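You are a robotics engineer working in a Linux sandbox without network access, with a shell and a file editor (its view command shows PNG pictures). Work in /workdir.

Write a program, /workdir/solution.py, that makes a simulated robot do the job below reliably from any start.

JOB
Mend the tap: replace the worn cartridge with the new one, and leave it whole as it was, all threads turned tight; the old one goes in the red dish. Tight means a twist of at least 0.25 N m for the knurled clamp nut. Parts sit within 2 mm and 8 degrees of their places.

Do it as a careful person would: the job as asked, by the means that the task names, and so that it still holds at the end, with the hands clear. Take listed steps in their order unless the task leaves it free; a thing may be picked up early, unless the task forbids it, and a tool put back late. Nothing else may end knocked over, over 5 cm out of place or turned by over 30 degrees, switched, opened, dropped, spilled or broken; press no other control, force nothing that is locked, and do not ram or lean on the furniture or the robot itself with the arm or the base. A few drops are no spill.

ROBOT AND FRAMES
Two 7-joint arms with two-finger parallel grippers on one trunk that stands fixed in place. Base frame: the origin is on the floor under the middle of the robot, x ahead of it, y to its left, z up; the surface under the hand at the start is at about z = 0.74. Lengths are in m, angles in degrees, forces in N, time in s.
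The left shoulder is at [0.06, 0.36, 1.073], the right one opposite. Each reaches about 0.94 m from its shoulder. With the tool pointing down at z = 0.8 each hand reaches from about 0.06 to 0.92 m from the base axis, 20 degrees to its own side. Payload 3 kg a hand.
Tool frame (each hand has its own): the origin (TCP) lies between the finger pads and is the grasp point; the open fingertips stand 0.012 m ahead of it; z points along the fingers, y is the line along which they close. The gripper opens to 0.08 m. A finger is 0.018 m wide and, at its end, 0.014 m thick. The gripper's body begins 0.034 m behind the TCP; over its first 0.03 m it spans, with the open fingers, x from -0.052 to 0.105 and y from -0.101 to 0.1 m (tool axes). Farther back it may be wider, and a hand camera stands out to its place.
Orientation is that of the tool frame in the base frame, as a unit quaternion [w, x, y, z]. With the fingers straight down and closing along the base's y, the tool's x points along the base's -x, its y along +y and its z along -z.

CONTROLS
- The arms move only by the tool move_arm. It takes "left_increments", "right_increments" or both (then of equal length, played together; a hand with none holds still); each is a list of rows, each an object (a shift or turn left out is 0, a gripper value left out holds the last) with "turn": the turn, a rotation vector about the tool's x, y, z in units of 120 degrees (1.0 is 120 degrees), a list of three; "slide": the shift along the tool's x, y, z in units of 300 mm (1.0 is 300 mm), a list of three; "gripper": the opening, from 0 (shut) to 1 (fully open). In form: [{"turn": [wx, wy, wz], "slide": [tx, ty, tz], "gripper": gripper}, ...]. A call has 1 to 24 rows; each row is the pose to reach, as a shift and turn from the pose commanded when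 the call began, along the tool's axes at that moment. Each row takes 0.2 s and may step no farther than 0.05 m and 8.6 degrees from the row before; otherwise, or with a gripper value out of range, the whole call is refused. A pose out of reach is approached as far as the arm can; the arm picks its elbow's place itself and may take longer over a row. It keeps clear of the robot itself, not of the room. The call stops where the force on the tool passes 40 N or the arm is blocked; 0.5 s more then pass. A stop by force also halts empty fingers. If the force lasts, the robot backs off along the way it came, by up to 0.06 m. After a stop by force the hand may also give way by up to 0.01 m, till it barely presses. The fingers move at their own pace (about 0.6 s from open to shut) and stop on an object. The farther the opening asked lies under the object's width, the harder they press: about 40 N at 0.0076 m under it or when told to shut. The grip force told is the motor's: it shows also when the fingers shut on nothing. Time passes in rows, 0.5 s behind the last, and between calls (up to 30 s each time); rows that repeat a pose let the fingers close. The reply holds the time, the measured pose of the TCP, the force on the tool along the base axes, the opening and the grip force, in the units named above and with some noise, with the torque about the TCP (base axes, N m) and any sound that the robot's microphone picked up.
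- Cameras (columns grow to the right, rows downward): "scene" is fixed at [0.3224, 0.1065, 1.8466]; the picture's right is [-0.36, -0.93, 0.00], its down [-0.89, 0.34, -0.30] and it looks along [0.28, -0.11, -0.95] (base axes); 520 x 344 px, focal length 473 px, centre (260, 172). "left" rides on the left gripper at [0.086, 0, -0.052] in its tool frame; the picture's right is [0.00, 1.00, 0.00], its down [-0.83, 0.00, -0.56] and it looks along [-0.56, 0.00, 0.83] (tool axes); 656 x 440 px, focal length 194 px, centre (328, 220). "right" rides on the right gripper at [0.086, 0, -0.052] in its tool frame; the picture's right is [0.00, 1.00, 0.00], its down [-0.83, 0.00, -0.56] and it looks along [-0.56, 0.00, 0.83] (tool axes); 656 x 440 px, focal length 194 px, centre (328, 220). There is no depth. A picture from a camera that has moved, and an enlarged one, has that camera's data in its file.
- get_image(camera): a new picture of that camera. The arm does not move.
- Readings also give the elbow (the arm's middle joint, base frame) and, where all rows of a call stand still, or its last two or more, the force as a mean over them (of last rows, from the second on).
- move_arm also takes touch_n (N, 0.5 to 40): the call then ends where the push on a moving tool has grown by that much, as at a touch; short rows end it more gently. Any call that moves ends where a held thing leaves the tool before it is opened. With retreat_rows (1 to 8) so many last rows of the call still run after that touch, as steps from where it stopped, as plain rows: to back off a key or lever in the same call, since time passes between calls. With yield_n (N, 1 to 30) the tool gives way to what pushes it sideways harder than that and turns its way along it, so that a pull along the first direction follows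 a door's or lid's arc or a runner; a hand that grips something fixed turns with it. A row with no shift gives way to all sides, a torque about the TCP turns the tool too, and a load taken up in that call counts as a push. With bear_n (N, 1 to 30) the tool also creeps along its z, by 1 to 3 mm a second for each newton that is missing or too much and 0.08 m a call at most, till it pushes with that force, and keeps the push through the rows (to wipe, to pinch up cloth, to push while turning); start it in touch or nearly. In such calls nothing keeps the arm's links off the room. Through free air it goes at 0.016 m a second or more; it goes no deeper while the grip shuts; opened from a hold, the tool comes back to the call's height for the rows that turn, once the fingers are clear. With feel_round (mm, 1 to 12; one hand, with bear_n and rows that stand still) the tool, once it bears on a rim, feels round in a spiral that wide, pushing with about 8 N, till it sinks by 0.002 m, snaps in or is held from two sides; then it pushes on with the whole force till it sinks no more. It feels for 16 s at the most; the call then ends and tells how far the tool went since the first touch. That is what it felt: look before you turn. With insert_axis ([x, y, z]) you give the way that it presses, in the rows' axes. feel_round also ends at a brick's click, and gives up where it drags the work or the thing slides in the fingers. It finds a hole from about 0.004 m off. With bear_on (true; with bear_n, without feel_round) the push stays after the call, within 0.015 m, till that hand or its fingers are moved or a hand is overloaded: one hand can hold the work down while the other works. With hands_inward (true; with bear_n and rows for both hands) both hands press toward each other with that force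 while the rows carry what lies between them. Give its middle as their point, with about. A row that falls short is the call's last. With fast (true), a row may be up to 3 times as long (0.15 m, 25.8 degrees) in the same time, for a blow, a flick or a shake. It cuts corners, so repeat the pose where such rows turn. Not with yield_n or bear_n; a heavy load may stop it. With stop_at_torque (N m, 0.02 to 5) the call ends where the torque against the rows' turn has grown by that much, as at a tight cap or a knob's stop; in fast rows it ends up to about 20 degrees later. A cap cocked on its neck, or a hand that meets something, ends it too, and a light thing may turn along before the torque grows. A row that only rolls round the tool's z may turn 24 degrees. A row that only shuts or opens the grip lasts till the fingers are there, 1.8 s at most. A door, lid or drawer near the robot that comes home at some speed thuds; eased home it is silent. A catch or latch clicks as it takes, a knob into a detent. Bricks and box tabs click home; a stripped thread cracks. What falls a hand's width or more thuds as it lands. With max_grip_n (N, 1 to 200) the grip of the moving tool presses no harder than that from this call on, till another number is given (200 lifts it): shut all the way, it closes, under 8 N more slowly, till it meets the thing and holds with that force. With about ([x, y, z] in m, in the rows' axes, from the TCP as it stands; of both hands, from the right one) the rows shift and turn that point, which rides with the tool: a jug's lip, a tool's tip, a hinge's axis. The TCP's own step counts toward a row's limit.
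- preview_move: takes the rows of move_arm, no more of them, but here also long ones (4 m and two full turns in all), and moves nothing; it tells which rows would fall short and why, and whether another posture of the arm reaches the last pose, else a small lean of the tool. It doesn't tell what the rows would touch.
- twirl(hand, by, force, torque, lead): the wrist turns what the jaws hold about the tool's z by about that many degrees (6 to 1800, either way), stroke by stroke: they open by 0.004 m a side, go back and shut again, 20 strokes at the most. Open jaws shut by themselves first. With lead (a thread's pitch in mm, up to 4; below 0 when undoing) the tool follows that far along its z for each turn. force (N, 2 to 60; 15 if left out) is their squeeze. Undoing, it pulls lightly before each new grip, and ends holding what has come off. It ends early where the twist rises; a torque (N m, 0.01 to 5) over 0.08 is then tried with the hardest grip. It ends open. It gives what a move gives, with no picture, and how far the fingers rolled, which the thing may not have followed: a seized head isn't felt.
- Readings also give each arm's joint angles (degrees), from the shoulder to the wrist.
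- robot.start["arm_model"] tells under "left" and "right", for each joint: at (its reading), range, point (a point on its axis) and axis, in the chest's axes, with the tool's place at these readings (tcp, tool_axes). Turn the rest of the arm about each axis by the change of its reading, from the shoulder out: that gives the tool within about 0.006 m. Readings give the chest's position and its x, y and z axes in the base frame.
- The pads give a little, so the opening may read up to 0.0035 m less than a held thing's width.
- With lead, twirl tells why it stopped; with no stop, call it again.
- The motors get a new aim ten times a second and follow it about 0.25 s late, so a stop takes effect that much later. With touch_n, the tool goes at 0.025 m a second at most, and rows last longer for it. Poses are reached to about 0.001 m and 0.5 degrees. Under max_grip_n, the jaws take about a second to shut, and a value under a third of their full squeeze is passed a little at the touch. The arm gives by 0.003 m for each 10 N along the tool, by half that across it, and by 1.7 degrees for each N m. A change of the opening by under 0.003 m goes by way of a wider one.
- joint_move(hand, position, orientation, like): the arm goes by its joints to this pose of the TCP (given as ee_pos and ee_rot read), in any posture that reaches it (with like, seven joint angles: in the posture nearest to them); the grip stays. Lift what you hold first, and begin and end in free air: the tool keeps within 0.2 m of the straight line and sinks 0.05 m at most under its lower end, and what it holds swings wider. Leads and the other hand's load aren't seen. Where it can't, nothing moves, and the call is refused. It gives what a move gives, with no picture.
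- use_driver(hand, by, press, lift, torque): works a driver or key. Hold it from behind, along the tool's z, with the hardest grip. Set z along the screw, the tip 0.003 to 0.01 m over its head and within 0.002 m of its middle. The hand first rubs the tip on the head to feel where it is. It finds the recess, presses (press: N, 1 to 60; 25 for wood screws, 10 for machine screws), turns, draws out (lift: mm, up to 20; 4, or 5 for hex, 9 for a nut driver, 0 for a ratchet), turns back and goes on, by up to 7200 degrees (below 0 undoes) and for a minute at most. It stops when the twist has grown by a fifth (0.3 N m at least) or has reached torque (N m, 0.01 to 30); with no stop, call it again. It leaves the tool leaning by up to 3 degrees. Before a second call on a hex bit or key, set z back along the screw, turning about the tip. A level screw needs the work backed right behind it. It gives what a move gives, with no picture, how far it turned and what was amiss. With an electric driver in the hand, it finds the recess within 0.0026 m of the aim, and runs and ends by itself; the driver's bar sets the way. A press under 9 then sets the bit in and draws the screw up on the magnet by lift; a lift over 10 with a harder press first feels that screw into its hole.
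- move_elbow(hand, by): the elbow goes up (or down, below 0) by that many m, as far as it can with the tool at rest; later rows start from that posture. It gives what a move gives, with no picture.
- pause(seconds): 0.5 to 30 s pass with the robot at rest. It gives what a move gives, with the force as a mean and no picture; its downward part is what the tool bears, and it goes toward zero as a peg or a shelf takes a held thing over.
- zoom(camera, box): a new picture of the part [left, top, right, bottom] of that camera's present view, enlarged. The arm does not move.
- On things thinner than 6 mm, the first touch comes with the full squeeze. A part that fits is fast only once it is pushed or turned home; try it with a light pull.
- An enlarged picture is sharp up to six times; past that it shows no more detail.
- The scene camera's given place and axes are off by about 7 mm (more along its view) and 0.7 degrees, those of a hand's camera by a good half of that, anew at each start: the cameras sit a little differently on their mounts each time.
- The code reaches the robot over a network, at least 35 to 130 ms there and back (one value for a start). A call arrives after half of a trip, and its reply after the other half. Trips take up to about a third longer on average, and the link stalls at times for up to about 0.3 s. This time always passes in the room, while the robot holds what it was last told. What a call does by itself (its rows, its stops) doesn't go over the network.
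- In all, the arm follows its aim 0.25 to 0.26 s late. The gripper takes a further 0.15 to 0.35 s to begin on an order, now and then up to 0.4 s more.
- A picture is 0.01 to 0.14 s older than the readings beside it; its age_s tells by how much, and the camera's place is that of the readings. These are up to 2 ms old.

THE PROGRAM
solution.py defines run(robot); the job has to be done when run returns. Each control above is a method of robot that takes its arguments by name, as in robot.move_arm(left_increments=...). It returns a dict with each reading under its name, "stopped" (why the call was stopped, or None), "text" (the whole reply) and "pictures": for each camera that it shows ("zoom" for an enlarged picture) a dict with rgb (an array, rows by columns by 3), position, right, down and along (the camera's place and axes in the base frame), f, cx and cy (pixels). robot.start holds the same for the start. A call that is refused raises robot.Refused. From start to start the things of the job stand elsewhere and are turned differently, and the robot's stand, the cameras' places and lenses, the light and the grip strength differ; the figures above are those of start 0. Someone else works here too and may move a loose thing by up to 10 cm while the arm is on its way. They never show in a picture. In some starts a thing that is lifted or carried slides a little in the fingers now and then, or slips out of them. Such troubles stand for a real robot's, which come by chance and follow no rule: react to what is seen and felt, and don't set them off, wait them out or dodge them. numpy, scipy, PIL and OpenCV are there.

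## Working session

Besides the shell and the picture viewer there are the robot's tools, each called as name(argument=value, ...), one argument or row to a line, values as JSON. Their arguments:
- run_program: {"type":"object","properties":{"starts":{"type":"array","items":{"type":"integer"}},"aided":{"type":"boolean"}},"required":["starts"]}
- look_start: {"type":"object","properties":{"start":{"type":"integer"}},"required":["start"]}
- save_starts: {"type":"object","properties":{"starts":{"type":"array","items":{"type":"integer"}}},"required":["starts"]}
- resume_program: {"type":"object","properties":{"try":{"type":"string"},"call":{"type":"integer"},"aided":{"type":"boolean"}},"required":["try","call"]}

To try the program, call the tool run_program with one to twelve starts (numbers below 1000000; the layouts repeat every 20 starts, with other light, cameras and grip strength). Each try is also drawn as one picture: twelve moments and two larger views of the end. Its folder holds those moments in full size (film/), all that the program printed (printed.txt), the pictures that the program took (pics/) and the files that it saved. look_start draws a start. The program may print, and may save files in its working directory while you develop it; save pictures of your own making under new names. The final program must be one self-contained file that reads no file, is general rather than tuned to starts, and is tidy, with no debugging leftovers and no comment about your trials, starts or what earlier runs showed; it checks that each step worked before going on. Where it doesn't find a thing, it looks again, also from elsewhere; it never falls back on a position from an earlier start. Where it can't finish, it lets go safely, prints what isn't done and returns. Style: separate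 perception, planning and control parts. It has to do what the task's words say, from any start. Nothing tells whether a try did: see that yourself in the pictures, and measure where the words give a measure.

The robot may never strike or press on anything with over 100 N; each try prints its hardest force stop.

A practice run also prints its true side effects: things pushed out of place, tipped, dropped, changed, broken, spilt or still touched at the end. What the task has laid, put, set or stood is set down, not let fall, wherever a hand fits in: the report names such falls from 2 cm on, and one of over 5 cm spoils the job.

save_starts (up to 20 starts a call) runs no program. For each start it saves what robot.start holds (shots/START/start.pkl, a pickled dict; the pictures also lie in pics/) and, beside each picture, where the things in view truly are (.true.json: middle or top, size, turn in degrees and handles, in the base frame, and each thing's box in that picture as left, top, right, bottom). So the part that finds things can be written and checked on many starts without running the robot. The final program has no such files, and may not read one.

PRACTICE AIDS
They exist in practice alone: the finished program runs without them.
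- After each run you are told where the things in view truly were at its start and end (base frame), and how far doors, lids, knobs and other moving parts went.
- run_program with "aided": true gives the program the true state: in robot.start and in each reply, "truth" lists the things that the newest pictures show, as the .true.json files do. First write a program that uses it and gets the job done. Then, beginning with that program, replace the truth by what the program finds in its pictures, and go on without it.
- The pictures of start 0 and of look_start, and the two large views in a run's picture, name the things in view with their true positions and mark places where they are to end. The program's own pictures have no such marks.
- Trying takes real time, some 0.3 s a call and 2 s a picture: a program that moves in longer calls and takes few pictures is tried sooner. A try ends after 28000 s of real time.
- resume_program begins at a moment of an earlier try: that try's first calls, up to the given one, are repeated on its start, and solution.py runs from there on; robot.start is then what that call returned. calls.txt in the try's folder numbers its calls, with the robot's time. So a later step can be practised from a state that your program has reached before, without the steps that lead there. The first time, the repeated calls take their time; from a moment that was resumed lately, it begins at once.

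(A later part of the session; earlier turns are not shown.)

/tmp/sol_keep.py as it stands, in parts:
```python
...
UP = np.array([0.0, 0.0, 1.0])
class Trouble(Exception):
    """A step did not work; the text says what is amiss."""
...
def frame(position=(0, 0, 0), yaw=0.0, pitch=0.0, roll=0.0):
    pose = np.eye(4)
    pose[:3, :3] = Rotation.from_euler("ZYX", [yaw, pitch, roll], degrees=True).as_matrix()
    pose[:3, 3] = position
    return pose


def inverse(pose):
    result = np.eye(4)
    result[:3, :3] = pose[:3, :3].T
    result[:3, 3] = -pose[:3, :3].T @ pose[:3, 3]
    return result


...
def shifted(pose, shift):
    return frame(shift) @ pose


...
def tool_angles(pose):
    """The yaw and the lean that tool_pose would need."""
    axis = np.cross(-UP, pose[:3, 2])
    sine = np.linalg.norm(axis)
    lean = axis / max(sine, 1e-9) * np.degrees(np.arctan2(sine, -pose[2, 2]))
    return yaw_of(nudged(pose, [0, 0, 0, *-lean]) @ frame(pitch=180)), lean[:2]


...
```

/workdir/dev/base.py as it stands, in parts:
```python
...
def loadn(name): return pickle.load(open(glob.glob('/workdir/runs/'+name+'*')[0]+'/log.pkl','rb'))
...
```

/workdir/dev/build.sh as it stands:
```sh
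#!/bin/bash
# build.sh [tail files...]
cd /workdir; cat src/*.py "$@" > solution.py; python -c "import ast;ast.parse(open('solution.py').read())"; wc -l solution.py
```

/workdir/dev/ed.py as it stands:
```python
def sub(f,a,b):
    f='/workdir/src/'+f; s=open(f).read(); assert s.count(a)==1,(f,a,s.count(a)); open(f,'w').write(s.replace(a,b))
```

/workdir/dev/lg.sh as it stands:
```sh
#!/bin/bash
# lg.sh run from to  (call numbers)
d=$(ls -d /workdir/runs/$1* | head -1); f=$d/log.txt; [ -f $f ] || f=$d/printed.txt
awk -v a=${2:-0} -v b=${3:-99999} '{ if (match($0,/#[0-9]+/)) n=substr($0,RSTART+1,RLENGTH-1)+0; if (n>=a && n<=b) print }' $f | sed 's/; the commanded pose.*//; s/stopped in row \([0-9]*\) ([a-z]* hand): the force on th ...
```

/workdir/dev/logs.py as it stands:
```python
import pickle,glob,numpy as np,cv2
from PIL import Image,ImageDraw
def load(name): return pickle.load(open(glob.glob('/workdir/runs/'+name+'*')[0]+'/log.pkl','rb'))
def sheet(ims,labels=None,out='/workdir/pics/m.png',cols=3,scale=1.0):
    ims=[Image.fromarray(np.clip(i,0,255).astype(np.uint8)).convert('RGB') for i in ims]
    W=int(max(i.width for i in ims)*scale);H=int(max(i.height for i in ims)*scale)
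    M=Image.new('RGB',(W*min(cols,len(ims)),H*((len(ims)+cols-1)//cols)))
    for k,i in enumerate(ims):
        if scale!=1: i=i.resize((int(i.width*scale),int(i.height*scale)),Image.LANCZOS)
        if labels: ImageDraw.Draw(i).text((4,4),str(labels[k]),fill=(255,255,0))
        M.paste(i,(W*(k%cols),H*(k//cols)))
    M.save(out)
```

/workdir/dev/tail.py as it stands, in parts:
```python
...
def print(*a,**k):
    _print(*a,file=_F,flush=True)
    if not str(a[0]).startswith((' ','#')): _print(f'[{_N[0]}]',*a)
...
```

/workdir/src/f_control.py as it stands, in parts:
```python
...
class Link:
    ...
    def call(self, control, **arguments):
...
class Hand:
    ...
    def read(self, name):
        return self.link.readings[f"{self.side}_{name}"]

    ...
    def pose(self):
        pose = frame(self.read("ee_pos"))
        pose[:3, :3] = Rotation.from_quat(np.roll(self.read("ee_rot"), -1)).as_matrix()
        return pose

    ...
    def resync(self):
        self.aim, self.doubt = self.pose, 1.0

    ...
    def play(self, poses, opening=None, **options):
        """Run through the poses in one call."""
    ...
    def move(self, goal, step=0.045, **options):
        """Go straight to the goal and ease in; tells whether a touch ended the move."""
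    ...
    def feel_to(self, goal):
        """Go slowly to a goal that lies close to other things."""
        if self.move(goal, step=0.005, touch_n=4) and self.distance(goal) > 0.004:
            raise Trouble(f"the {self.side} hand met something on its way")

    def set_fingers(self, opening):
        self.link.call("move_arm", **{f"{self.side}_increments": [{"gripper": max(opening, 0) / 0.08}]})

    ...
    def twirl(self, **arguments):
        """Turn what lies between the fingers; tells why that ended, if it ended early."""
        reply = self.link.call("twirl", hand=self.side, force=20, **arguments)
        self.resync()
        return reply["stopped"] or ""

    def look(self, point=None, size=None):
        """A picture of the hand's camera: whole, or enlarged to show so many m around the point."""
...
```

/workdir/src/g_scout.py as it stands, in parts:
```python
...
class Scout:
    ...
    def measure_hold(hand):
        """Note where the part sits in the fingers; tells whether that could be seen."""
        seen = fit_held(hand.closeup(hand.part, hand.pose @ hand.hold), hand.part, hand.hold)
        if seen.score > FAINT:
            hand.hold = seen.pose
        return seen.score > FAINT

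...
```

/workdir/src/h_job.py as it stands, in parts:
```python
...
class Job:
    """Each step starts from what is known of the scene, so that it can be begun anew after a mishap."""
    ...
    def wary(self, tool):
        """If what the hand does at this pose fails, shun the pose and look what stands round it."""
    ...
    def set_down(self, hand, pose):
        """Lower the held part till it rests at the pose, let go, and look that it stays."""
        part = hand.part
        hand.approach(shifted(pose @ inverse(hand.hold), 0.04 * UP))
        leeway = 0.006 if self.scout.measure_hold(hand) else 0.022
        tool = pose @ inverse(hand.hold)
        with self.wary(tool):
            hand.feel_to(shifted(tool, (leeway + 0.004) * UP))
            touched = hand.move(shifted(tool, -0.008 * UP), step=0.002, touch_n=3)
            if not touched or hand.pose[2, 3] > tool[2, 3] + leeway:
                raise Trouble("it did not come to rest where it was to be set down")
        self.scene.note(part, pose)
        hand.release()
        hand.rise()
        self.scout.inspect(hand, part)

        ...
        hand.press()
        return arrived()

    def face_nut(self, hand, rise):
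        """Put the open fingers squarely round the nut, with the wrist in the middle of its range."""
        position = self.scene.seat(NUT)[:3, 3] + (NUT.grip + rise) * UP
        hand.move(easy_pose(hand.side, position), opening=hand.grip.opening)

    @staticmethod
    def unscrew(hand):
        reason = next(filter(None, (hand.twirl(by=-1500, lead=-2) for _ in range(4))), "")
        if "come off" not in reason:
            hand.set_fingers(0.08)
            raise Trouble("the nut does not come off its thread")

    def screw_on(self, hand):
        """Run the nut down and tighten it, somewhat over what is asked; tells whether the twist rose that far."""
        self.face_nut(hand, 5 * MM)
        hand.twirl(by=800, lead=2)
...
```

```bash
cd /workdir; grep -n ">>" runs/043_start62/log.txt | sed 's/chest axes: \[\[[^|]*|//' | cut -c1-200; dev/lg.sh 043_start62 199 285 250 | grep -v "joint_move\|>>\|fit_again1 \(lever\|dome\|tap\)\|askew" | sed "s/\['hand', 'force', 'by', 'lead'\]//" | head -40; grep -h "twirl" runs/04[03]*/log.txt | grep "by', 'lead'\]" | grep -v "torque\|800.0" | sed -E "s/.*t=([0-9]+) (.) twirl.*p=\[[^,]*, [^,]*, ([0-9.]*)\].*g=[0-9.]* +(.*) \[.*/\3 \4/" | cut -c1-70 | paste -sd';' | sed 's/it has come off its thread and is still held/OFF/g'
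```

```text
47:      >>  fingers rolled: -701.0 | strokes: 6
49:      >>  fingers rolled: -599.0 | strokes: 6
51:      >>  fingers rolled: -23.0 | strokes: 2 | stopped: it turns too hard, or the strokes slip, at about 1.25 N m
69:      >>  fingers rolled: -30.0 | strokes: 2 | stopped: it turns too hard, or the strokes slip, at about 1.15 N m
88:      >>  fingers rolled: -69.0 | strokes: 4 | stopped: it turns too hard, or the strokes slip, at about 1.22 N m
106:      >>  fingers rolled: -30.0 | strokes: 2 | stopped: it turns too hard, or the strokes slip, at about 1.16 N m
125:      >>  fingers rolled: -98.0 | strokes: 4 | stopped: it turns too hard, or the strokes slip, at about 1.17 N m
145:      >>  fingers rolled: -200.0 | strokes: 2 | stopped: it has come off its thread and is still held
198:      >>  fingers rolled: 800.0 | strokes: 6
200:      >>  fingers rolled: 291.0 | strokes: 4 | stopped: the twist at the wrist rose to the torque asked for
 #199 t=603 l play ['touch_n'] p=[0.6952, 0.0169, 0.8679] F=[0.1, 0.2, -0.5] Tz=-0.02 w=0.0801 g=0.0 
 #200 t=604 l set_fingers [] p=[0.6952, 0.0169, 0.868] F=[0.1, 0.0, -0.6] Tz=0.0 w=0.048 g=35.8 
 #201 t=606 l play ['touch_n'] p=[0.6952, 0.0169, 0.868] F=[0.5, 0.2, -0.9] Tz=0.04 w=0.048 g=36.2 TOUCH2
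 #202 t=607 l set_fingers [] p=[0.6938, 0.0172, 0.868] F=[-0.2, -0.2, -0.3] Tz=0.0 w=0.0783 g=0.1 
 #203 t=622 l twirl  p=[0.6954, 0.0168, 0.8685] F=[0.2, -0.2, 0.1] Tz=-0.04 w=0.0724 g=0.0 it turns too hard, or the strokes slip, at about 1.16 N m -30.0 [36.8, 44.6, -10.9, 83.3, 9.8, 53.0, -78.5]
 #204 t=623 l set_fingers [] p=[0.6954, 0.0168, 0.8685] F=[-0.2, -0.3, -0.1] Tz=-0.04 w=0.0796 g=0.1 
Trying to take the clamp nut off: the nut does not come off its thread.
#214 t=644 pick ['clamp nut'] []
 #223 fit_on_tap3 clamp nut s=0.49 p=[0.6954 0.0172 0.8546] yaw=-57.6 tilt=0.2 gap [ 1. -0.2 6.7] err [-0.6 0.2 0.6] tyaw 147.0
 #227 fit_again1 clamp nut s=0.50 p=[0.6952 0.0173 0.8546] yaw=-58.1 tilt=0.2 err [-0.8 0.3 0.6] tyaw 147.0
 #229 t=681 l play ['touch_n'] p=[0.6965, 0.0167, 0.8697] F=[-0.4, 0.7, -0.2] Tz=0.0 w=0.0796 g=0.0 
 #230 t=683 l set_fingers [] p=[0.6965, 0.0172, 0.8697] F=[1.8, -2.4, -0.5] Tz=-0.03 w=0.0471 g=41.8 
 #231 t=684 l play ['touch_n'] p=[0.6965, 0.0172, 0.8697] F=[2.2, -0.3, 0.0] Tz=-0.02 w=0.0471 g=41.0 TOUCH2
 #232 t=686 l set_fingers [] p=[0.6957, 0.0167, 0.8699] F=[0.5, -0.9, 0.4] Tz=-0.01 w=0.0787 g=0.0 
 #233 t=720 l twirl  p=[0.6959, 0.0172, 0.8699] F=[0.1, 0.5, 0.1] Tz=0.0 w=0.072 g=0.0 it turns too hard, or the strokes slip, at about 1.17 N m -98.0 [23.7, 43.7, 5.8, 84.2, -5.0, 51.6, -5.9]
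 #234 t=721 l set_fingers [] p=[0.6959, 0.0172, 0.8699] F=[0.5, 0.3, 0.1] Tz=0.02 w=0.0802 g=0.1 
Trying to take the clamp nut off: the nut does not come off its thread.
#244 t=742 pick ['clamp nut'] []
 #253 fit_on_tap3 clamp nut s=0.46 p=[0.6955 0.0174 0.8549] yaw=-57.8 tilt=0.4 gap [ 0.5 -0.5 7.1] err [-0.5 0.4 0.9] tyaw 146.0
 #258 fit_again1 clamp nut s=0.41 p=[0.695 0.0172 0.8549] yaw=-64.4 tilt=0.4 err [-1. 0.3 0.9] tyaw 146.0
 #262 t=785 r play ['touch_n'] p=[0.6944, 0.017, 0.8682] F=[-0.1, 0.7, 1.2] Tz=0.01 w=0.0799 g=0.1 
 #263 t=787 r set_fingers [] p=[0.6946, 0.0166, 0.8682] F=[0.6, -0.2, 0.2] Tz=0.01 w=0.0468 g=41.6 
 #264 t=788 r play ['touch_n'] p=[0.6946, 0.0167, 0.8683] F=[0.6, -0.2, 0.2] Tz=-0.02 w=0.0468 g=41.3 TOUCH3
 #265 t=789 r set_fingers [] p=[0.6947, 0.0166, 0.8683] F=[0.0, -0.9, 0.6] Tz=-0.02 w=0.0778 g=0.1 
 #266 t=800 r twirl  p=[0.6954, 0.0191, 0.8738] F=[0.3, 1.1, -0.5] Tz=0.0 w=0.0472 g=16.6 it has come off its thread and is still held -200.0 [6.3, 53.5, 35.5, 75.7, -33.0, 60.9, -193.9]
 #267 t=801 r set_fingers [] p=[0.6954, 0.0191, 0.8735] F=[-0.2, 1.0, -0.4] Tz=0.01 w=0.0467 g=41.0 
 #268 t=804 r play ['touch_n'] p=[0.6959, 0.0173, 0.9243] F=[-0.4, 0.0, -0.9] Tz=-0.01 w=0.0467 g=40.4 
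#269 t=806 park [] ['right']
 #273 fit_held1 clamp nut s=0.48 p=[ 0.6491 -0.3979 0.7781] yaw=-59.8 tilt=0.6 change [-1.6 0. 2.1] [-0.4 -0.4 0. ] hold [-2.2 0.1 15.4] err [ 1.2 1. -0.9] tyaw 151.0
 #274 t=818 r play ['touch_n'] p=[0.6488, -0.4011, 0.7664] F=[-0.3, 0.8, -0.8] Tz=-0.01 w=0.0467 g=40.7 
 #275 t=821 r play ['touch_n'] p=[0.6492, -0.4008, 0.7548] F=[0.2, 0.2, 0.1] Tz=0.01 w=0.0467 g=40.5 TOUCH8
 #276 t=822 r set_fingers [] p=[0.6492, -0.4008, 0.7548] F=[0.4, -0.3, -0.3] Tz=-0.02 w=0.078 g=0.1 
 #278 fit_again1 clamp nut s=0.49 p=[ 0.6497 -0.4003 0.7399] yaw=-64.2 err [-0.3 -0.3 -0.1] tyaw 150.0
#278 t=824 discard [] []
#278 t=824 pick ['worn cartridge'] []
 #282 t=834 r play ['touch_n'] p=[0.6962, 0.0175, 0.8741] F=[-0.1, 0.0, 0.5] Tz=0.0 w=0.0539 g=0.1 
 #283 t=835 r set_fingers [] p=[0.6962, 0.0174, 0.8744] F=[-0.5, 0.0, 0.7] Tz=0.04 w=0.0232 g=35.6 
 #284 t=838 r play ['touch_n'] p=[0.6959, 0.0172, 0.9166] F=[-0.3, -0.1, -0.4] Tz=-0.03 w=0.0232 g=35.6 
0.8672 -900.0;0.873 OFF -360.0;0.8671 -890.0;0.874 OFF -360.0;0.8759 OFF -321.0;0.8682 -890.0;0.8741 OFF -360.0;0.8673 -900.0;0.8739 OFF -360.0;0.8672 -910.0;0.8734 OFF -180.0;0.8669 -711.0;0.8747 OFF -540.0;0.8658 -920.0;0.8738 OFF -420.0;0.8677 -900.0;0.8743 OFF -360.0;0.867 -890.0;0.8745 OFF -360.0;0.8673 -890.0;0.874 OFF -360.0;0.8676 -900.0;0.8741 OFF -360.0;0.8674 -900.0;0.8743 OFF -360.0;0.8665 -721.0;0.8746 OFF -540.0;0.8661 -701.0;0.8698 -599.0;0.8698 it turns too hard, or the strokes slip, at about 1.25 N m -23.0;0.8686 it turns too hard, or the strokes slip, at about 1.15 N m -30.0;0.8711 it turns too hard, or the strokes slip, at about 1.22 N m -69.0;0.8685 it turns too hard, or the strokes slip, at about 1.16 N m -30.0;0.8699 it turns too hard, or the strokes slip, at about 1.17 N m -98.0;0.8738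 OFF -200.0;0.8678 -890.0;0.8747 OFF -360.0;0.8685 -900.0;0.8749 OFF -360.0;0.8603 624.0;0.8674 -900.0;0.8739 OFF -360.0;0.8685 -890.0;0.8757 OFF -360.0;0.8664 -890.0;0.8732 OFF -360.0;0.8678 -901.0;0.8765 OFF -360.0;0.8661 -890.0;0.8714 OFF -360.0;0.8663 -711.0;0.8748 OFF -540.0;0.8677 -890.0;0.8753 OFF -540.0;0.8655 -900.0;0.8717 OFF -360.0
```

```bash
cd /workdir/dev; python - <<'EOF'
from base import *
D=loadn('043_start62')
for e in D['log']:
    if 100<e['call']<140 and 'knurled clamp nut' in e['truth']: print(e['call'],e['truth']['knurled clamp nut'])
for p in D['path']:
    if p['call'] in (113,114,115,116,117): 
        P=frame(p['left_ee_pos']); P[:3,:3]=Rotation.from_quat(np.roll(p['left_ee_rot'],-1)).as_matrix(); print(p['call'],P[:3,3],tool_angles(P))
EOF
python mkresume.py 043_start62 113 "take the clamp"; cat > p1.py <<'EOF'

def _nut(h,tag):
    h.look(h.pose[:3,3],0.1); t=_TRUTH.get('knurled clamp nut'); c=_TRUTH.get('worn cartridge')
    _print(tag,'nut',t['centre'],t['yaw'],t['tilt'],'cart',c and (c['centre'],c['yaw']),'tcp',h.pose[:3,3],round(tool_angles(h.pose)[0]),'F',h.read('wrist_force'),'T',h.read('ft_torque'),'w',h.width)
def _turn(h,deg,rise=0,**k):
    n=int(np.ceil(abs(deg)/8)); r=h.play([h.aim@frame((0,0,-rise*i/n),yaw=deg*i/n) for i in [*range(1,n+1),n]],**k)
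    _nut(h,f'turn {deg} {rise} {(r["stopped"] or "")[:70]} {r.get("heard")}')
def _pull(h,f):
    t=h.move(shifted(h.aim,0.012*UP),step=0.002,touch_n=f); _nut(h,f'pull {f} {t}'); return t
def _s(self):
    list(_s0(self)); h=self.hands['left']; h.resync()
    _nut(h,'start')
    for k in range(5):
        r=self.link.call('twirl',hand='left',force=20,by=-180,lead=-2); h.resync(); _nut(h,f"twirl {r.get('fingers rolled')} {r['stopped']} {r.get('heard')}")
        if r['stopped']: break
    return []
_s0=Job.steps; Job.steps=_s
EOF
cd ..; dev/build.sh dev/tail.py dev/resume.py dev/p1.py
```

```text
104 {'name': 'knurled clamp nut', 'centre': [0.696, 0.017, 0.855], 'size': [0.049, 0.049, 0.014], 'yaw': -58.0, 'tilt': 0, 'foot_top_z': [0.848, 0.862]}
109 {'name': 'knurled clamp nut', 'centre': [0.696, 0.017, 0.855], 'size': [0.049, 0.049, 0.014], 'yaw': -58.0, 'tilt': 0, 'foot_top_z': [0.848, 0.862]}
111 {'name': 'knurled clamp nut', 'centre': [0.696, 0.017, 0.855], 'size': [0.049, 0.049, 0.014], 'yaw': -58.0, 'tilt': 0, 'foot_top_z': [0.848, 0.862]}
120 {'name': 'knurled clamp nut', 'centre': [0.696, 0.017, 0.861], 'size': [0.049, 0.049, 0.014], 'yaw': 146.0, 'tilt': 0, 'foot_top_z': [0.854, 0.868]}
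123 {'name': 'knurled clamp nut', 'centre': [0.696, 0.017, 0.861], 'size': [0.049, 0.049, 0.014], 'yaw': 146.0, 'tilt': 0, 'foot_top_z': [0.854, 0.868]}
127 {'name': 'knurled clamp nut', 'centre': [0.696, 0.017, 0.861], 'size': [0.049, 0.049, 0.014], 'yaw': 146.0, 'tilt': 0, 'foot_top_z': [0.854, 0.868]}
129 {'name': 'knurled clamp nut', 'centre': [0.696, 0.017, 0.861], 'size': [0.049, 0.049, 0.014], 'yaw': 146.0, 'tilt': 0, 'foot_top_z': [0.854, 0.868]}
131 {'name': 'knurled clamp nut', 'centre': [0.696, 0.017, 0.861], 'size': [0.049, 0.049, 0.014], 'yaw': 146.0, 'tilt': 0, 'foot_top_z': [0.854, 0.868]}
135 {'name': 'knurled clamp nut', 'centre': [0.696, 0.017, 0.861], 'size': [0.049, 0.049, 0.014], 'yaw': 146.0, 'tilt': 0, 'foot_top_z': [0.854, 0.868]}
136 {'name': 'knurled clamp nut', 'centre': [0.696, 0.017, 0.861], 'size': [0.049, 0.049, 0.014], 'yaw': 146.0, 'tilt': 0, 'foot_top_z': [0.854, 0.868]}
138 {'name': 'knurled clamp nut', 'centre': [0.696, 0.017, 0.861], 'size': [0.049, 0.049, 0.014], 'yaw': 146.0, 'tilt': 0, 'foot_top_z': [0.854, 0.868]}
113 [0.697 0.018 0.862] (np.float64(-73.16684227113389), array([-0.229, -0.116]))
114 [0.696 0.018 0.866] (np.float64(87.24514682503954), array([0.012, 0.486]))
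115 [0.695 0.017 0.87 ] (np.float64(-34.29808777898792), array([0.598, 0.774]))
116 [0.695 0.017 0.87 ] (np.float64(-12.629768848898415), array([0.316, 0.772]))
117 [0.695 0.017 0.87 ] (np.float64(-12.629768848898415), array([0.316, 0.772]))
111 ['red dish', 'tray', 'new cartridge', 'lever', 'tap', 'dome cover'] ['worn cartridge', 'clamp nut'] 119324
1853 solution.py
```

resume_program(
  try="043_start62",
  call=114,
  aided=true,
)

```text
start 62: the program ran to its end; ended at 351 s after 9 calls; force stops 0; side effects: mixer nut is still touched; picture: runs/044_start62/film.png
truly, at the start (base frame, m): mixer tap middle [0.71, -0.006, 0.798], turned -58.0 degrees; new cartridge middle [0.667, 0.37, 0.78], turned -98.0 degrees; chrome dome cover middle [0.696, 0.017, 0.859], turned -58.0 degrees; tap lever middle [0.714, -0.012, 0.892], turned -58.0 degrees; mixer scrap top [0.64, -0.243, 0.744], turned -116.0 degrees; red dish middle [0.64, -0.243, 0.751], turned -116.0 degrees; grey parts tray middle [0.649, 0.276, 0.746], turned -63.0 degrees
truly, at the end (base frame, m): mixer tap middle [0.71, -0.006, 0.798], turned -58.0 degrees; new cartridge middle [0.667, 0.37, 0.78], turned -98.0 degrees; chrome dome cover middle [0.551, -0.1, 0.752], turned -80.0 degrees; knurled clamp nut middle [0.695, 0.018, 0.867], turned 102.0 degrees; tap lever middle [0.546, 0.089, 0.758], turned -80.0 degrees; worn cartridge middle [0.696, 0.017, 0.856], turned -58.0 degrees; mixer scrap top [0.64, -0.243, 0.744], turned -116.0 degrees; tap leaflet middle [0.941, 0.021, 0.873], turned -94.0 degrees; grey parts tray middle [0.649, 0.276, 0.746], turned -63.0 degrees; red dish middle [0.64, -0.243, 0.751], turned -116.0 degrees
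start nut [0.696, 0.017, 0.859] -77.0 0 cart ([0.696, 0.017, 0.857], -58.0) tcp [0.6956 0.0175 0.866 ] 87 F [0.2, 0.5, -0.3] T [0.04, 0.02, 0.02] w 0.0711
twirl -180.0 None None nut [0.696, 0.017, 0.86] 102.0 0 cart ([0.696, 0.017, 0.857], -58.0) tcp [0.6955 0.0171 0.8669] 87 F [0.1, 0.5, 0.0] T [0.0, -0.01, 0.02] w 0.0711
twirl -180.0 None None nut [0.696, 0.017, 0.861] -78.0 0 cart ([0.696, 0.017, 0.857], -58.0) tcp [0.6956 0.0168 0.8677] 87 F [0.2, 0.4, 0.3] T [0.02, -0.03, 0.03] w 0.0711
twirl -180.0 it has come off its thread and is still held None nut [0.695, 0.018, 0.867] 102.0 0 cart ([0.696, 0.017, 0.856], -58.0) tcp [0.6952 0.0191 0.8741] 87 F [-0.5, -0.1, -0.2] T [-0.01, 0.0, -0.03] w 0.0474
[7] The tap is mended.
```

```bash
cd /workdir/dev; python - <<'EOF'
s=open('p1.py').read()
a=s.index("    for k in range(5):"); b=s.index("    return []")
s=s[:a]+'''    h.set_fingers(0.039); _nut(h,'shut')
    _turn(h,-24,stop_at_torque=0.4)
    h.set_fingers(0.06); h.set_fingers(0.039)
    _turn(h,24,stop_at_torque=0.4)
    h.set_fingers(0.06); h.set_fingers(0.039)
    _pull(h,6)
    _pull(h,14)
    h.set_fingers(0.06); h.set_fingers(0.039)
    _turn(h,-24,0.003,stop_at_torque=0.4)
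    _pull(h,6)
'''+s[b:]
open('p2.py','w').write(s)
EOF
cd ..; dev/build.sh dev/tail.py dev/resume.py dev/p2.py
```

```text
1860 solution.py
```

resume_program(
  try="043_start62",
  call=115,
  aided=true,
)

```text
start 62: the program ran to its end; ended at 382 s after 23 calls; force stops 0; side effects: mixer nut is still touched; picture: runs/045_start62/film.png
truly, at the start (base frame, m): mixer tap middle [0.71, -0.006, 0.798], turned -58.0 degrees; new cartridge middle [0.667, 0.37, 0.78], turned -98.0 degrees; chrome dome cover middle [0.696, 0.017, 0.859], turned -58.0 degrees; tap lever middle [0.714, -0.012, 0.892], turned -58.0 degrees; mixer scrap top [0.64, -0.243, 0.744], turned -116.0 degrees; red dish middle [0.64, -0.243, 0.751], turned -116.0 degrees; grey parts tray middle [0.649, 0.276, 0.746], turned -63.0 degrees
truly, at the end (base frame, m): mixer tap middle [0.71, -0.006, 0.798], turned -58.0 degrees; new cartridge middle [0.667, 0.37, 0.78], turned -98.0 degrees; chrome dome cover middle [0.551, -0.1, 0.752], turned -80.0 degrees; knurled clamp nut middle [0.695, 0.017, 0.861], turned 145.0 degrees; tap lever middle [0.546, 0.089, 0.758], turned -80.0 degrees; worn cartridge middle [0.695, 0.017, 0.857], turned -58.0 degrees; mixer scrap top [0.64, -0.243, 0.744], turned -116.0 degrees; tap leaflet middle [0.941, 0.021, 0.873], turned -94.0 degrees; grey parts tray middle [0.649, 0.276, 0.746], turned -63.0 degrees; red dish middle [0.64, -0.243, 0.751], turned -116.0 degrees
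start nut [0.696, 0.017, 0.861] 148.0 0 cart ([0.696, 0.017, 0.857], -58.0) tcp [0.6949 0.0173 0.8698] -34 F [0.2, 0.5, -0.3] T [0.04, 0.02, 0.02] w 0.0715
shut nut [0.696, 0.017, 0.861] 147.0 0 cart ([0.696, 0.017, 0.857], -58.0) tcp [0.695  0.0175 0.8698] -34 F [0.3, 0.7, -0.3] T [-0.03, -0.02, 0.0] w 0.0482
turn -24 0 stopped in row 3 (left hand): the torque grew by the amount asked; the None nut [0.696, 0.017, 0.861] 145.0 0 cart ([0.695, 0.017, 0.857], -58.0) tcp [0.6962 0.0171 0.8698] -29 F [1.0, -0.7, 0.1] T [-0.01, 0.01, -0.06] w 0.0482
turn 24 0  None nut [0.696, 0.017, 0.861] 121.0 0 cart ([0.695, 0.017, 0.857], -58.0) tcp [0.6961 0.0169 0.8697] -54 F [3.4, -2.3, -0.5] T [0.03, -0.14, 0.01] w 0.048
pull 6 True nut [0.696, 0.017, 0.861] 121.0 0 cart ([0.695, 0.017, 0.857], -58.0) tcp [0.6961 0.0169 0.8696] -54 F [2.7, -2.6, 0.6] T [-0.01, 0.03, 0.02] w 0.0478
pull 14 True nut [0.695, 0.017, 0.861] 121.0 0 cart ([0.695, 0.017, 0.857], -58.0) tcp [0.6958 0.0172 0.8696] -54 F [-0.4, 1.1, 0.0] T [0.0, 0.08, 0.02] w 0.0478
turn -24 0.003  None nut [0.695, 0.017, 0.861] 145.0 0 cart ([0.695, 0.017, 0.857], -58.0) tcp [0.696  0.0173 0.8698] -29 F [-2.1, 2.2, -7.0] T [0.03, -0.06, -0.01] w 0.0482
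pull 6 True nut [0.695, 0.017, 0.861] 145.0 0 cart ([0.695, 0.017, 0.857], -58.0) tcp [0.696  0.0174 0.8697] -29 F [-1.4, 1.8, 0.3] T [0.01, 0.08, 0.06] w 0.0482
[21] The tap is mended.
```

```bash
cd /workdir/dev; python - <<'EOF'
s=open('p1.py').read()
a=s.index("    for k in range(5):"); b=s.index("    return []")
s=s[:a]+'''    def tw(**k):
        r=self.link.call('twirl',hand='left',force=20,**k); h.resync(); _nut(h,f"twirl {k} {r.get('fingers rolled')} {r['stopped']} {r.get('heard')}"); return r['stopped'] or ''
    for by in (30,60,90,180,360):
        tw(by=by,lead=2)
        if 'come off' in tw(by=-by-200,lead=-2): break
'''+s[b:]
open('p2.py','w').write(s)
EOF
cd ..; dev/build.sh dev/tail.py dev/resume.py dev/p2.py
```

```text
1855 solution.py
```

resume_program(
  try="043_start62",
  call=115,
  aided=true,
)

```text
start 62: the program ran to its end; ended at 433 s after 11 calls; force stops 0; side effects: mixer nut is still touched; picture: runs/046_start62/film.png
truly, at the start (base frame, m): mixer tap middle [0.71, -0.006, 0.798], turned -58.0 degrees; new cartridge middle [0.667, 0.37, 0.78], turned -98.0 degrees; chrome dome cover middle [0.696, 0.017, 0.859], turned -58.0 degrees; tap lever middle [0.714, -0.012, 0.892], turned -58.0 degrees; mixer scrap top [0.64, -0.243, 0.744], turned -116.0 degrees; red dish middle [0.64, -0.243, 0.751], turned -116.0 degrees; grey parts tray middle [0.649, 0.276, 0.746], turned -63.0 degrees
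truly, at the end (base frame, m): mixer tap middle [0.71, -0.006, 0.798], turned -58.0 degrees; new cartridge middle [0.667, 0.37, 0.78], turned -98.0 degrees; chrome dome cover middle [0.551, -0.1, 0.752], turned -80.0 degrees; knurled clamp nut middle [0.695, 0.017, 0.867], turned 66.0 degrees; tap lever middle [0.546, 0.089, 0.758], turned -80.0 degrees; worn cartridge middle [0.695, 0.017, 0.857], turned -58.0 degrees; mixer scrap top [0.64, -0.243, 0.744], turned -116.0 degrees; tap leaflet middle [0.941, 0.021, 0.873], turned -94.0 degrees; grey parts tray middle [0.649, 0.276, 0.746], turned -63.0 degrees; red dish middle [0.64, -0.243, 0.751], turned -116.0 degrees
start nut [0.696, 0.017, 0.861] 148.0 0 cart ([0.696, 0.017, 0.857], -58.0) tcp [0.6949 0.0173 0.8698] -34 F [0.2, 0.5, -0.3] T [0.04, 0.02, 0.02] w 0.0715
twirl {'by': 30, 'lead': 2} 30.0 None None nut [0.696, 0.017, 0.861] 118.0 0 cart ([0.696, 0.017, 0.857], -58.0) tcp [0.6953 0.0178 0.8696] -64 F [0.8, 0.3, 0.2] T [0.0, 0.02, 0.01] w 0.0735
twirl {'by': -230, 'lead': -2} -197.0 it turns too hard, or the strokes slip, at about 1.24 N m None nut [0.695, 0.017, 0.861] -94.0 0 cart ([0.695, 0.017, 0.857], -58.0) tcp [0.6965 0.0145 0.8713] -71 F [0.7, -0.6, 0.0] T [-0.01, -0.01, 0.01] w 0.0738
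twirl {'by': 60, 'lead': 2} 60.0 None None nut [0.695, 0.017, 0.861] -154.0 0 cart ([0.695, 0.017, 0.857], -58.0) tcp [0.6944 0.0156 0.871 ] -131 F [0.1, 0.6, 0.7] T [0.01, -0.02, -0.01] w 0.0732
twirl {'by': -260, 'lead': -2} -220.0 it has come off its thread and is still held None nut [0.695, 0.017, 0.867] 66.0 1 cart ([0.695, 0.017, 0.857], -58.0) tcp [0.6954 0.0191 0.8775] 89 F [-0.6, -0.2, 0.0] T [0.0, 0.02, 0.01] w 0.0481
[9] The tap is mended.
```

```bash
cd /workdir/dev; python - <<'EOF'
from ed import sub
sub('h_job.py','''        reason = next(filter(None, (hand.twirl(by=-1500, lead=-2) for _ in range(4))), "")
        if "come off" not in reason:
            hand.set_fingers(0.08)
            raise Trouble("the nut does not come off its thread")
''','''        """Undo the nut till it is off. Where it catches on the end of its thread, a short turn back frees it."""
        for _ in range(5):
            reason = hand.twirl(by=-1500, lead=-2)
            if "come off" in reason:
                return
            if reason:
                hand.twirl(by=60, lead=2, torque=0.08)
        hand.set_fingers(0.08)
        raise Trouble("the nut does not come off its thread")
''')
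sub('h_job.py','''        leeway = 0.006 if self.scout.measure_hold(hand) else 0.022
        tool = pose @ inverse(hand.hold)
        with self.wary(tool):
            hand.feel_to(shifted(tool, (leeway + 0.004) * UP))
            touched = hand.move(shifted(tool, -0.008 * UP), step=0.002, touch_n=3)
            if not touched or hand.pose[2, 3] > tool[2, 3] + leeway:
                raise Trouble("it did not come to rest where it was to be set down")
''','''        self.scout.measure_hold(hand)
        tool = pose @ inverse(hand.hold)
        with self.wary(tool):
            if not (hand.lower_to(tool) and self.scout.is_down(hand, pose)):
                raise Trouble("it did not come to rest where it was to be set down")
''')
sub('f_control.py','''    def set_fingers(self, opening):
''','''    def lower_to(self, goal):
        """Go down to the goal and a little past it, ever more slowly; tells whether a touch ended that."""
        return (self.move(shifted(goal, 0.01 * UP), step=0.004, touch_n=4)
                or self.move(shifted(goal, -0.008 * UP), step=0.002, touch_n=3))

    def set_fingers(self, opening):
''')
sub('g_scout.py','''    @staticmethod
    def locate_offered(taker):
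''','''    def is_down(self, hand, pose):
        """Whether the held part has come down to this pose. It may have slid in the fingers on its way."""
        def height():
            return (hand.pose @ hand.hold)[2, 3] - pose[2, 3]

        leeway = 0.006 if height() < 0.006 or self.measure_hold(hand) else 0.022
        return height() < leeway

    @staticmethod
    def locate_offered(taker):
''')
EOF
cd ..; awk 'length>120{print FILENAME": "FNR}' src/*.py; cd dev; cat > p2.py <<'EOF'

def _s(self):
    list(_s0(self)); h=self.hands['left']; h.resync(); self.unscrew(h); _print('off',h.pose[:3,3],h.width)
    return []
_s0=Job.steps; Job.steps=_s
EOF
cd ..; dev/build.sh dev/tail.py dev/resume.py dev/p2.py
```

```text
1857 solution.py
```

resume_program(
  try="043_start62",
  call=115,
  aided=true,
)

```text
start 62: the program ran to its end; ended at 458 s after 7 calls; force stops 0; side effects: mixer nut is still touched; picture: runs/047_start62/film.png
truly, at the start (base frame, m): mixer tap middle [0.71, -0.006, 0.798], turned -58.0 degrees; new cartridge middle [0.667, 0.37, 0.78], turned -98.0 degrees; chrome dome cover middle [0.696, 0.017, 0.859], turned -58.0 degrees; tap lever middle [0.714, -0.012, 0.892], turned -58.0 degrees; mixer scrap top [0.64, -0.243, 0.744], turned -116.0 degrees; red dish middle [0.64, -0.243, 0.751], turned -116.0 degrees; grey parts tray middle [0.649, 0.276, 0.746], turned -63.0 degrees
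truly, at the end (base frame, m): mixer tap middle [0.71, -0.006, 0.798], turned -57.0 degrees; new cartridge middle [0.667, 0.37, 0.78], turned -98.0 degrees; chrome dome cover middle [0.551, -0.1, 0.752], turned -80.0 degrees; knurled clamp nut middle [0.695, 0.018, 0.868], turned 76.0 degrees; tap lever middle [0.546, 0.089, 0.758], turned -80.0 degrees; worn cartridge middle [0.695, 0.017, 0.857], turned -56.0 degrees; mixer scrap top [0.64, -0.243, 0.744], turned -116.0 degrees; tap leaflet middle [0.941, 0.021, 0.873], turned -94.0 degrees; red dish middle [0.64, -0.243, 0.751], turned -116.0 degrees; grey parts tray middle [0.649, 0.276, 0.746], turned -63.0 degrees
off [0.6951 0.0148 0.8781] 0.0477
[5] The tap is mended.
```

```bash
cd /workdir; grep ">>" runs/047_start62/log.txt | sed 's/chest axes: \[\[[^|]*|//' | cut -c1-200;  dev/lg.sh 043_start64 200 260 200 | grep "twirl\|clamp" | grep -v ">>"; grep ">>" runs/043_start64/log.txt | sed 's/chest axes: \[\[[^|]*|//' | cut -c1-200; for s in 63 62 65 71; do dev/lg.sh 043_start$s 150 400 190 | grep "clamp nut s\|twirl \[" | tail -5; done
```

```text
      >>  fingers rolled: -23.0 | strokes: 2 | stopped: it turns too hard, or the strokes slip, at about 1.25 N m
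      >>  fingers rolled: 60.0 | strokes: 1
      >>  fingers rolled: -255.0 | strokes: 6 | stopped: it turns too hard, or the strokes slip, at about 1.27 N m
      >>  fingers rolled: 60.0 | strokes: 1
      >>  fingers rolled: -250.0 | strokes: 2 | stopped: it has come off its thread and is still held
#205 t=496 fit ['clamp nut'] []
#205 t=496 pick ['clamp nut'] []
 #210 fit_again1 clamp nut s=0.53 p=[ 0.5696 -0.4711 0.7398] yaw=-131.3 err [ 0.6 -0.1 -0.2] tyaw -140.0
 #212 fit_again1 clamp nut s=0.53 p=[ 0.5698 -0.4703 0.7398] yaw=-135.4 err [ 0.8 0.7 -0.2] tyaw -140.0
 #222 fit_held1 clamp nut s=0.47 p=[ 0.5806 -0.1074 0.9044] yaw=-92.9 tilt=0.4 change [0. 0. 0.1] [0.1 0. 0. ] hold [-0.1 0. 14. ] err [ 0.5 0.6 -0.6] tyaw -92.0
 #227 t=605 r twirl ['hand', 'force', 'by', 'lead'] p=[0.5827, -0.1087, 0.8603] F=[-0.1, -0.4, 0.2] Tz=0.0 w=0.0719 g=0.1 624.0 [0.1, 25.8, 25.6, 120.4, -18.4, 37.5, -122.3]
 #229 t=631 r twirl ['hand', 'force', 'by', 'lead', 'torque'] p=[0.583, -0.1079, 0.8619] F=[-0.4, 0.6, -1.0] Tz=0.03 w=0.0712 g=0.1 360.0 [59.4, 27.9, -33.9, 119.8, 24.6, 39.3, 119.0]
 #232 t=689 r twirl ['hand', 'force', 'by', 'lead', 'torque'] p=[0.5817, -0.1085, 0.8619] F=[0.6, 0.1, 0.8] Tz=0.01 w=0.0712 g=0.2 the twist at the wrist rose to the torque asked for 225.0 [1.2, 25.3,
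 #233 fit_on_tap1 clamp nut s=0.47 p=[ 0.5818 -0.1086 0.8478] yaw=-104.1 tilt=0.4 gap [-0.3 -0.5 -0. ] err [-0.2 -0.6 -0.2] tyaw -108.0
      >>  fingers rolled: -900.0 | strokes: 6
      >>  fingers rolled: -360.0 | strokes: 3 | stopped: it has come off its thread and is still held
      >>  fingers rolled: 624.0 | strokes: 6
      >>  fingers rolled: 360.0 | strokes: 3
      >>  fingers rolled: 225.0 | strokes: 7 | stopped: the twist at the wrist rose to the torque asked for
 #151 fit_again1 clamp nut s=0.46 p=[ 0.5302 -0.4395 0.7399] yaw=-170.6 err [ 0.2 0.5 -0.1] tyaw 173.0
 #161 fit_held1 clamp nut s=0.46 p=[ 0.6219 -0.015 0.9043] yaw=-130.0 tilt=0.1 change [ 0. 0.1 -0.3] [-0.1 -0. 0. ] hold [ 0.1 0.1 14.6] err [-0.1 1. 0.3] tyaw -146.0
 #166 t=468 r twirl ['hand', 'force', 'by', 'lead'] p=[0.622, -0.0143, 0.8605] F=[-0.1, 0.8, 1.1] Tz=0.01 w=0.0722 g=0.2 800.0 [33.2, 34.1, -1.7, 102.4, 0.8, 42.8, 35.1]
 #168 t=501 r twirl ['hand', 'force', 'by', 'lead', 'torque'] p=[0.6216, -0.0145, 0.8626] F=[-0.2, 0.3, -0.2] Tz=-0.04 w=0.0732 g=0.0 the twist at the wrist rose to the torque asked for 283.
 #169 fit_on_tap1 clamp nut s=0.42 p=[ 0.6223 -0.0142 0.8484] yaw=-134.1 tilt=0.4 gap [1. 0.6 0.5] err [ 0.2 -0.2 0.4] tyaw -156.0
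 #329 fit_held1 clamp nut s=0.46 p=[0.697 0.0178 0.9049] yaw=-27.9 tilt=0.3 change [-1.5 0. 0.6] [-0. -0.5 -0.1] hold [-2.3 -0. 15.6] err [ 0. 0.7 -1.1] tyaw -174.0
 #331 fit_held1 clamp nut s=0.47 p=[0.6953 0.0166 0.9037] yaw=-27.8 tilt=0.1 change [ 0. 0. -0.] [-0. 0. -0.1] hold [-2.3 -0. 15.6] err [ 0.3 0.6 -1.3] tyaw -174.0
 #337 t=990 r twirl ['hand', 'force', 'by', 'lead'] p=[0.697, 0.0179, 0.8603] F=[-0.3, 0.0, -0.3] Tz=0.03 w=0.072 g=0.2 800.0 [32.0, 48.3, -1.9, 77.0, 1.8, 54.5, 34.5]
 #339 t=1026 r twirl ['hand', 'force', 'by', 'lead', 'torque'] p=[0.695, 0.0173, 0.8625] F=[0.4, 0.5, 0.6] Tz=-0.01 w=0.0731 g=0.0 the twist at the wrist rose to the torque asked for 291.0 [
 #340 fit_on_tap1 clamp nut s=0.41 p=[0.696 0.0174 0.847 ] yaw=-53.8 tilt=0.4 gap [ 0.7 0. -0.9] err [ 1. 0.4 -1. ] tyaw 175.0
 #184 fit_again1 clamp nut s=0.43 p=[ 0.4397 -0.3604 0.7399] yaw=-121.5 err [-0.3 -0.4 -0.1] tyaw -120.0
 #193 fit_held1 clamp nut s=0.49 p=[ 0.4433 -0.0168 0.9039] yaw=-56.4 tilt=0.4 change [-0.8 0.1 0.6] [ 0.1 -0.3 0.2] hold [-1.1 0.1 15.6] err [-0.7 1.2 -1.1] tyaw -55.0
 #198 t=530 r twirl ['hand', 'force', 'by', 'lead'] p=[0.4424, -0.0171, 0.8594] F=[-0.3, 0.9, 0.3] Tz=0.02 w=0.0732 g=0.1 800.0 [33.3, 15.1, 8.2, 134.8, -4.2, 30.3, 38.5]
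 #200 t=564 r twirl ['hand', 'force', 'by', 'lead', 'torque'] p=[0.4427, -0.0174, 0.8614] F=[-0.1, -0.5, -0.1] Tz=-0.01 w=0.0733 g=0.1 the twist at the wrist rose to the torque asked for 293
 #201 fit_on_tap1 clamp nut s=0.46 p=[ 0.4435 -0.0173 0.847 ] yaw=-41.3 tilt=0.3 gap [ 0.4 -0.3 -0.9] err [ 0.5 -0.3 -1. ] tyaw -82.0
 #155 fit_held1 clamp nut s=0.49 p=[0.6258 0.0535 0.9036] yaw=-126.4 tilt=0.1 change [-1.3 0.3 0.9] [-0. -0.3 0. ] hold [-1.9 0.2 15.1] err [-0.2 1.5 -0.4] tyaw 51.0
 #157 fit_held1 clamp nut s=0.49 p=[0.626 0.0517 0.9051] yaw=-126.4 tilt=0.1 change [0. 0. 0.] [-0. 0. 0.] hold [-1.9 0.3 15.1] err [-0.1 0.7 0.1] tyaw 51.0
 #163 t=482 r twirl ['hand', 'force', 'by', 'lead'] p=[0.6261, 0.0523, 0.8603] F=[-0.3, 0.2, -0.8] Tz=0.03 w=0.0737 g=0.0 800.0 [36.0, 40.9, 0.1, 90.2, -0.5, 49.0, 36.0]
 #165 t=514 r twirl ['hand', 'force', 'by', 'lead', 'torque'] p=[0.6269, 0.0519, 0.8615] F=[-0.5, -0.2, 0.4] Tz=-0.02 w=0.073 g=0.1 the twist at the wrist rose to the torque asked for 301.0 
 #166 fit_on_tap1 clamp nut s=0.43 p=[0.6274 0.0522 0.8477] yaw=-145.2 tilt=0.3 gap [ 1. 0.1 -0.8] err [ 0.4 0.2 -0.3] tyaw 24.0
```

```bash
cd /workdir; ls; ls src dev; wc -l src/*.py; cat dev/build.sh
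```

```text
dev
pics
runs
shots
solution.py
src
src_v1
src_v2
src_v3
start0
dev:
aided.py
aided_solution.py
base.py
build.sh
cal.pkl
ctl.py
dims.pkl
ed.py
leaf.py
lg.sh
logs.py
map.py
mk.sh
mkresume.py
mont.py
p1.py
p2.py
path.py
pm.py
probe.py
resume.py
show.py
slips.py
sum.py
t1.py
t10.py
t11.py
t12.py
t13.py
t14.py
t15.py
t16.py
t17.py
t18.py
t19.py
t2.py
t20.py
t21.py
t22.py
t23.py
t24.py
t25.py
t26.py
t27.py
t28.py
t29.py
t3.py
t30.py
t31.py
t32.py
t33.py
t4.py
t5.py
t6.py
t7.py
t8.py
t9.py
tail.py
xlib.py

src:
a_geometry.py
b_models.py
c_perception.py
d_scene.py
e_planning.py
f_control.py
g_scout.py
h_job.py
  122 src/a_geometry.py
  229 src/b_models.py
  308 src/c_perception.py
  167 src/d_scene.py
  291 src/e_planning.py
  216 src/f_control.py
  170 src/g_scout.py
  269 src/h_job.py
 1772 total
#!/bin/bash
# build.sh [tail files...]
cd /workdir; cat src/*.py "$@" > solution.py; python -c "import ast;ast.parse(open('solution.py').read())"; wc -l solution.py
```

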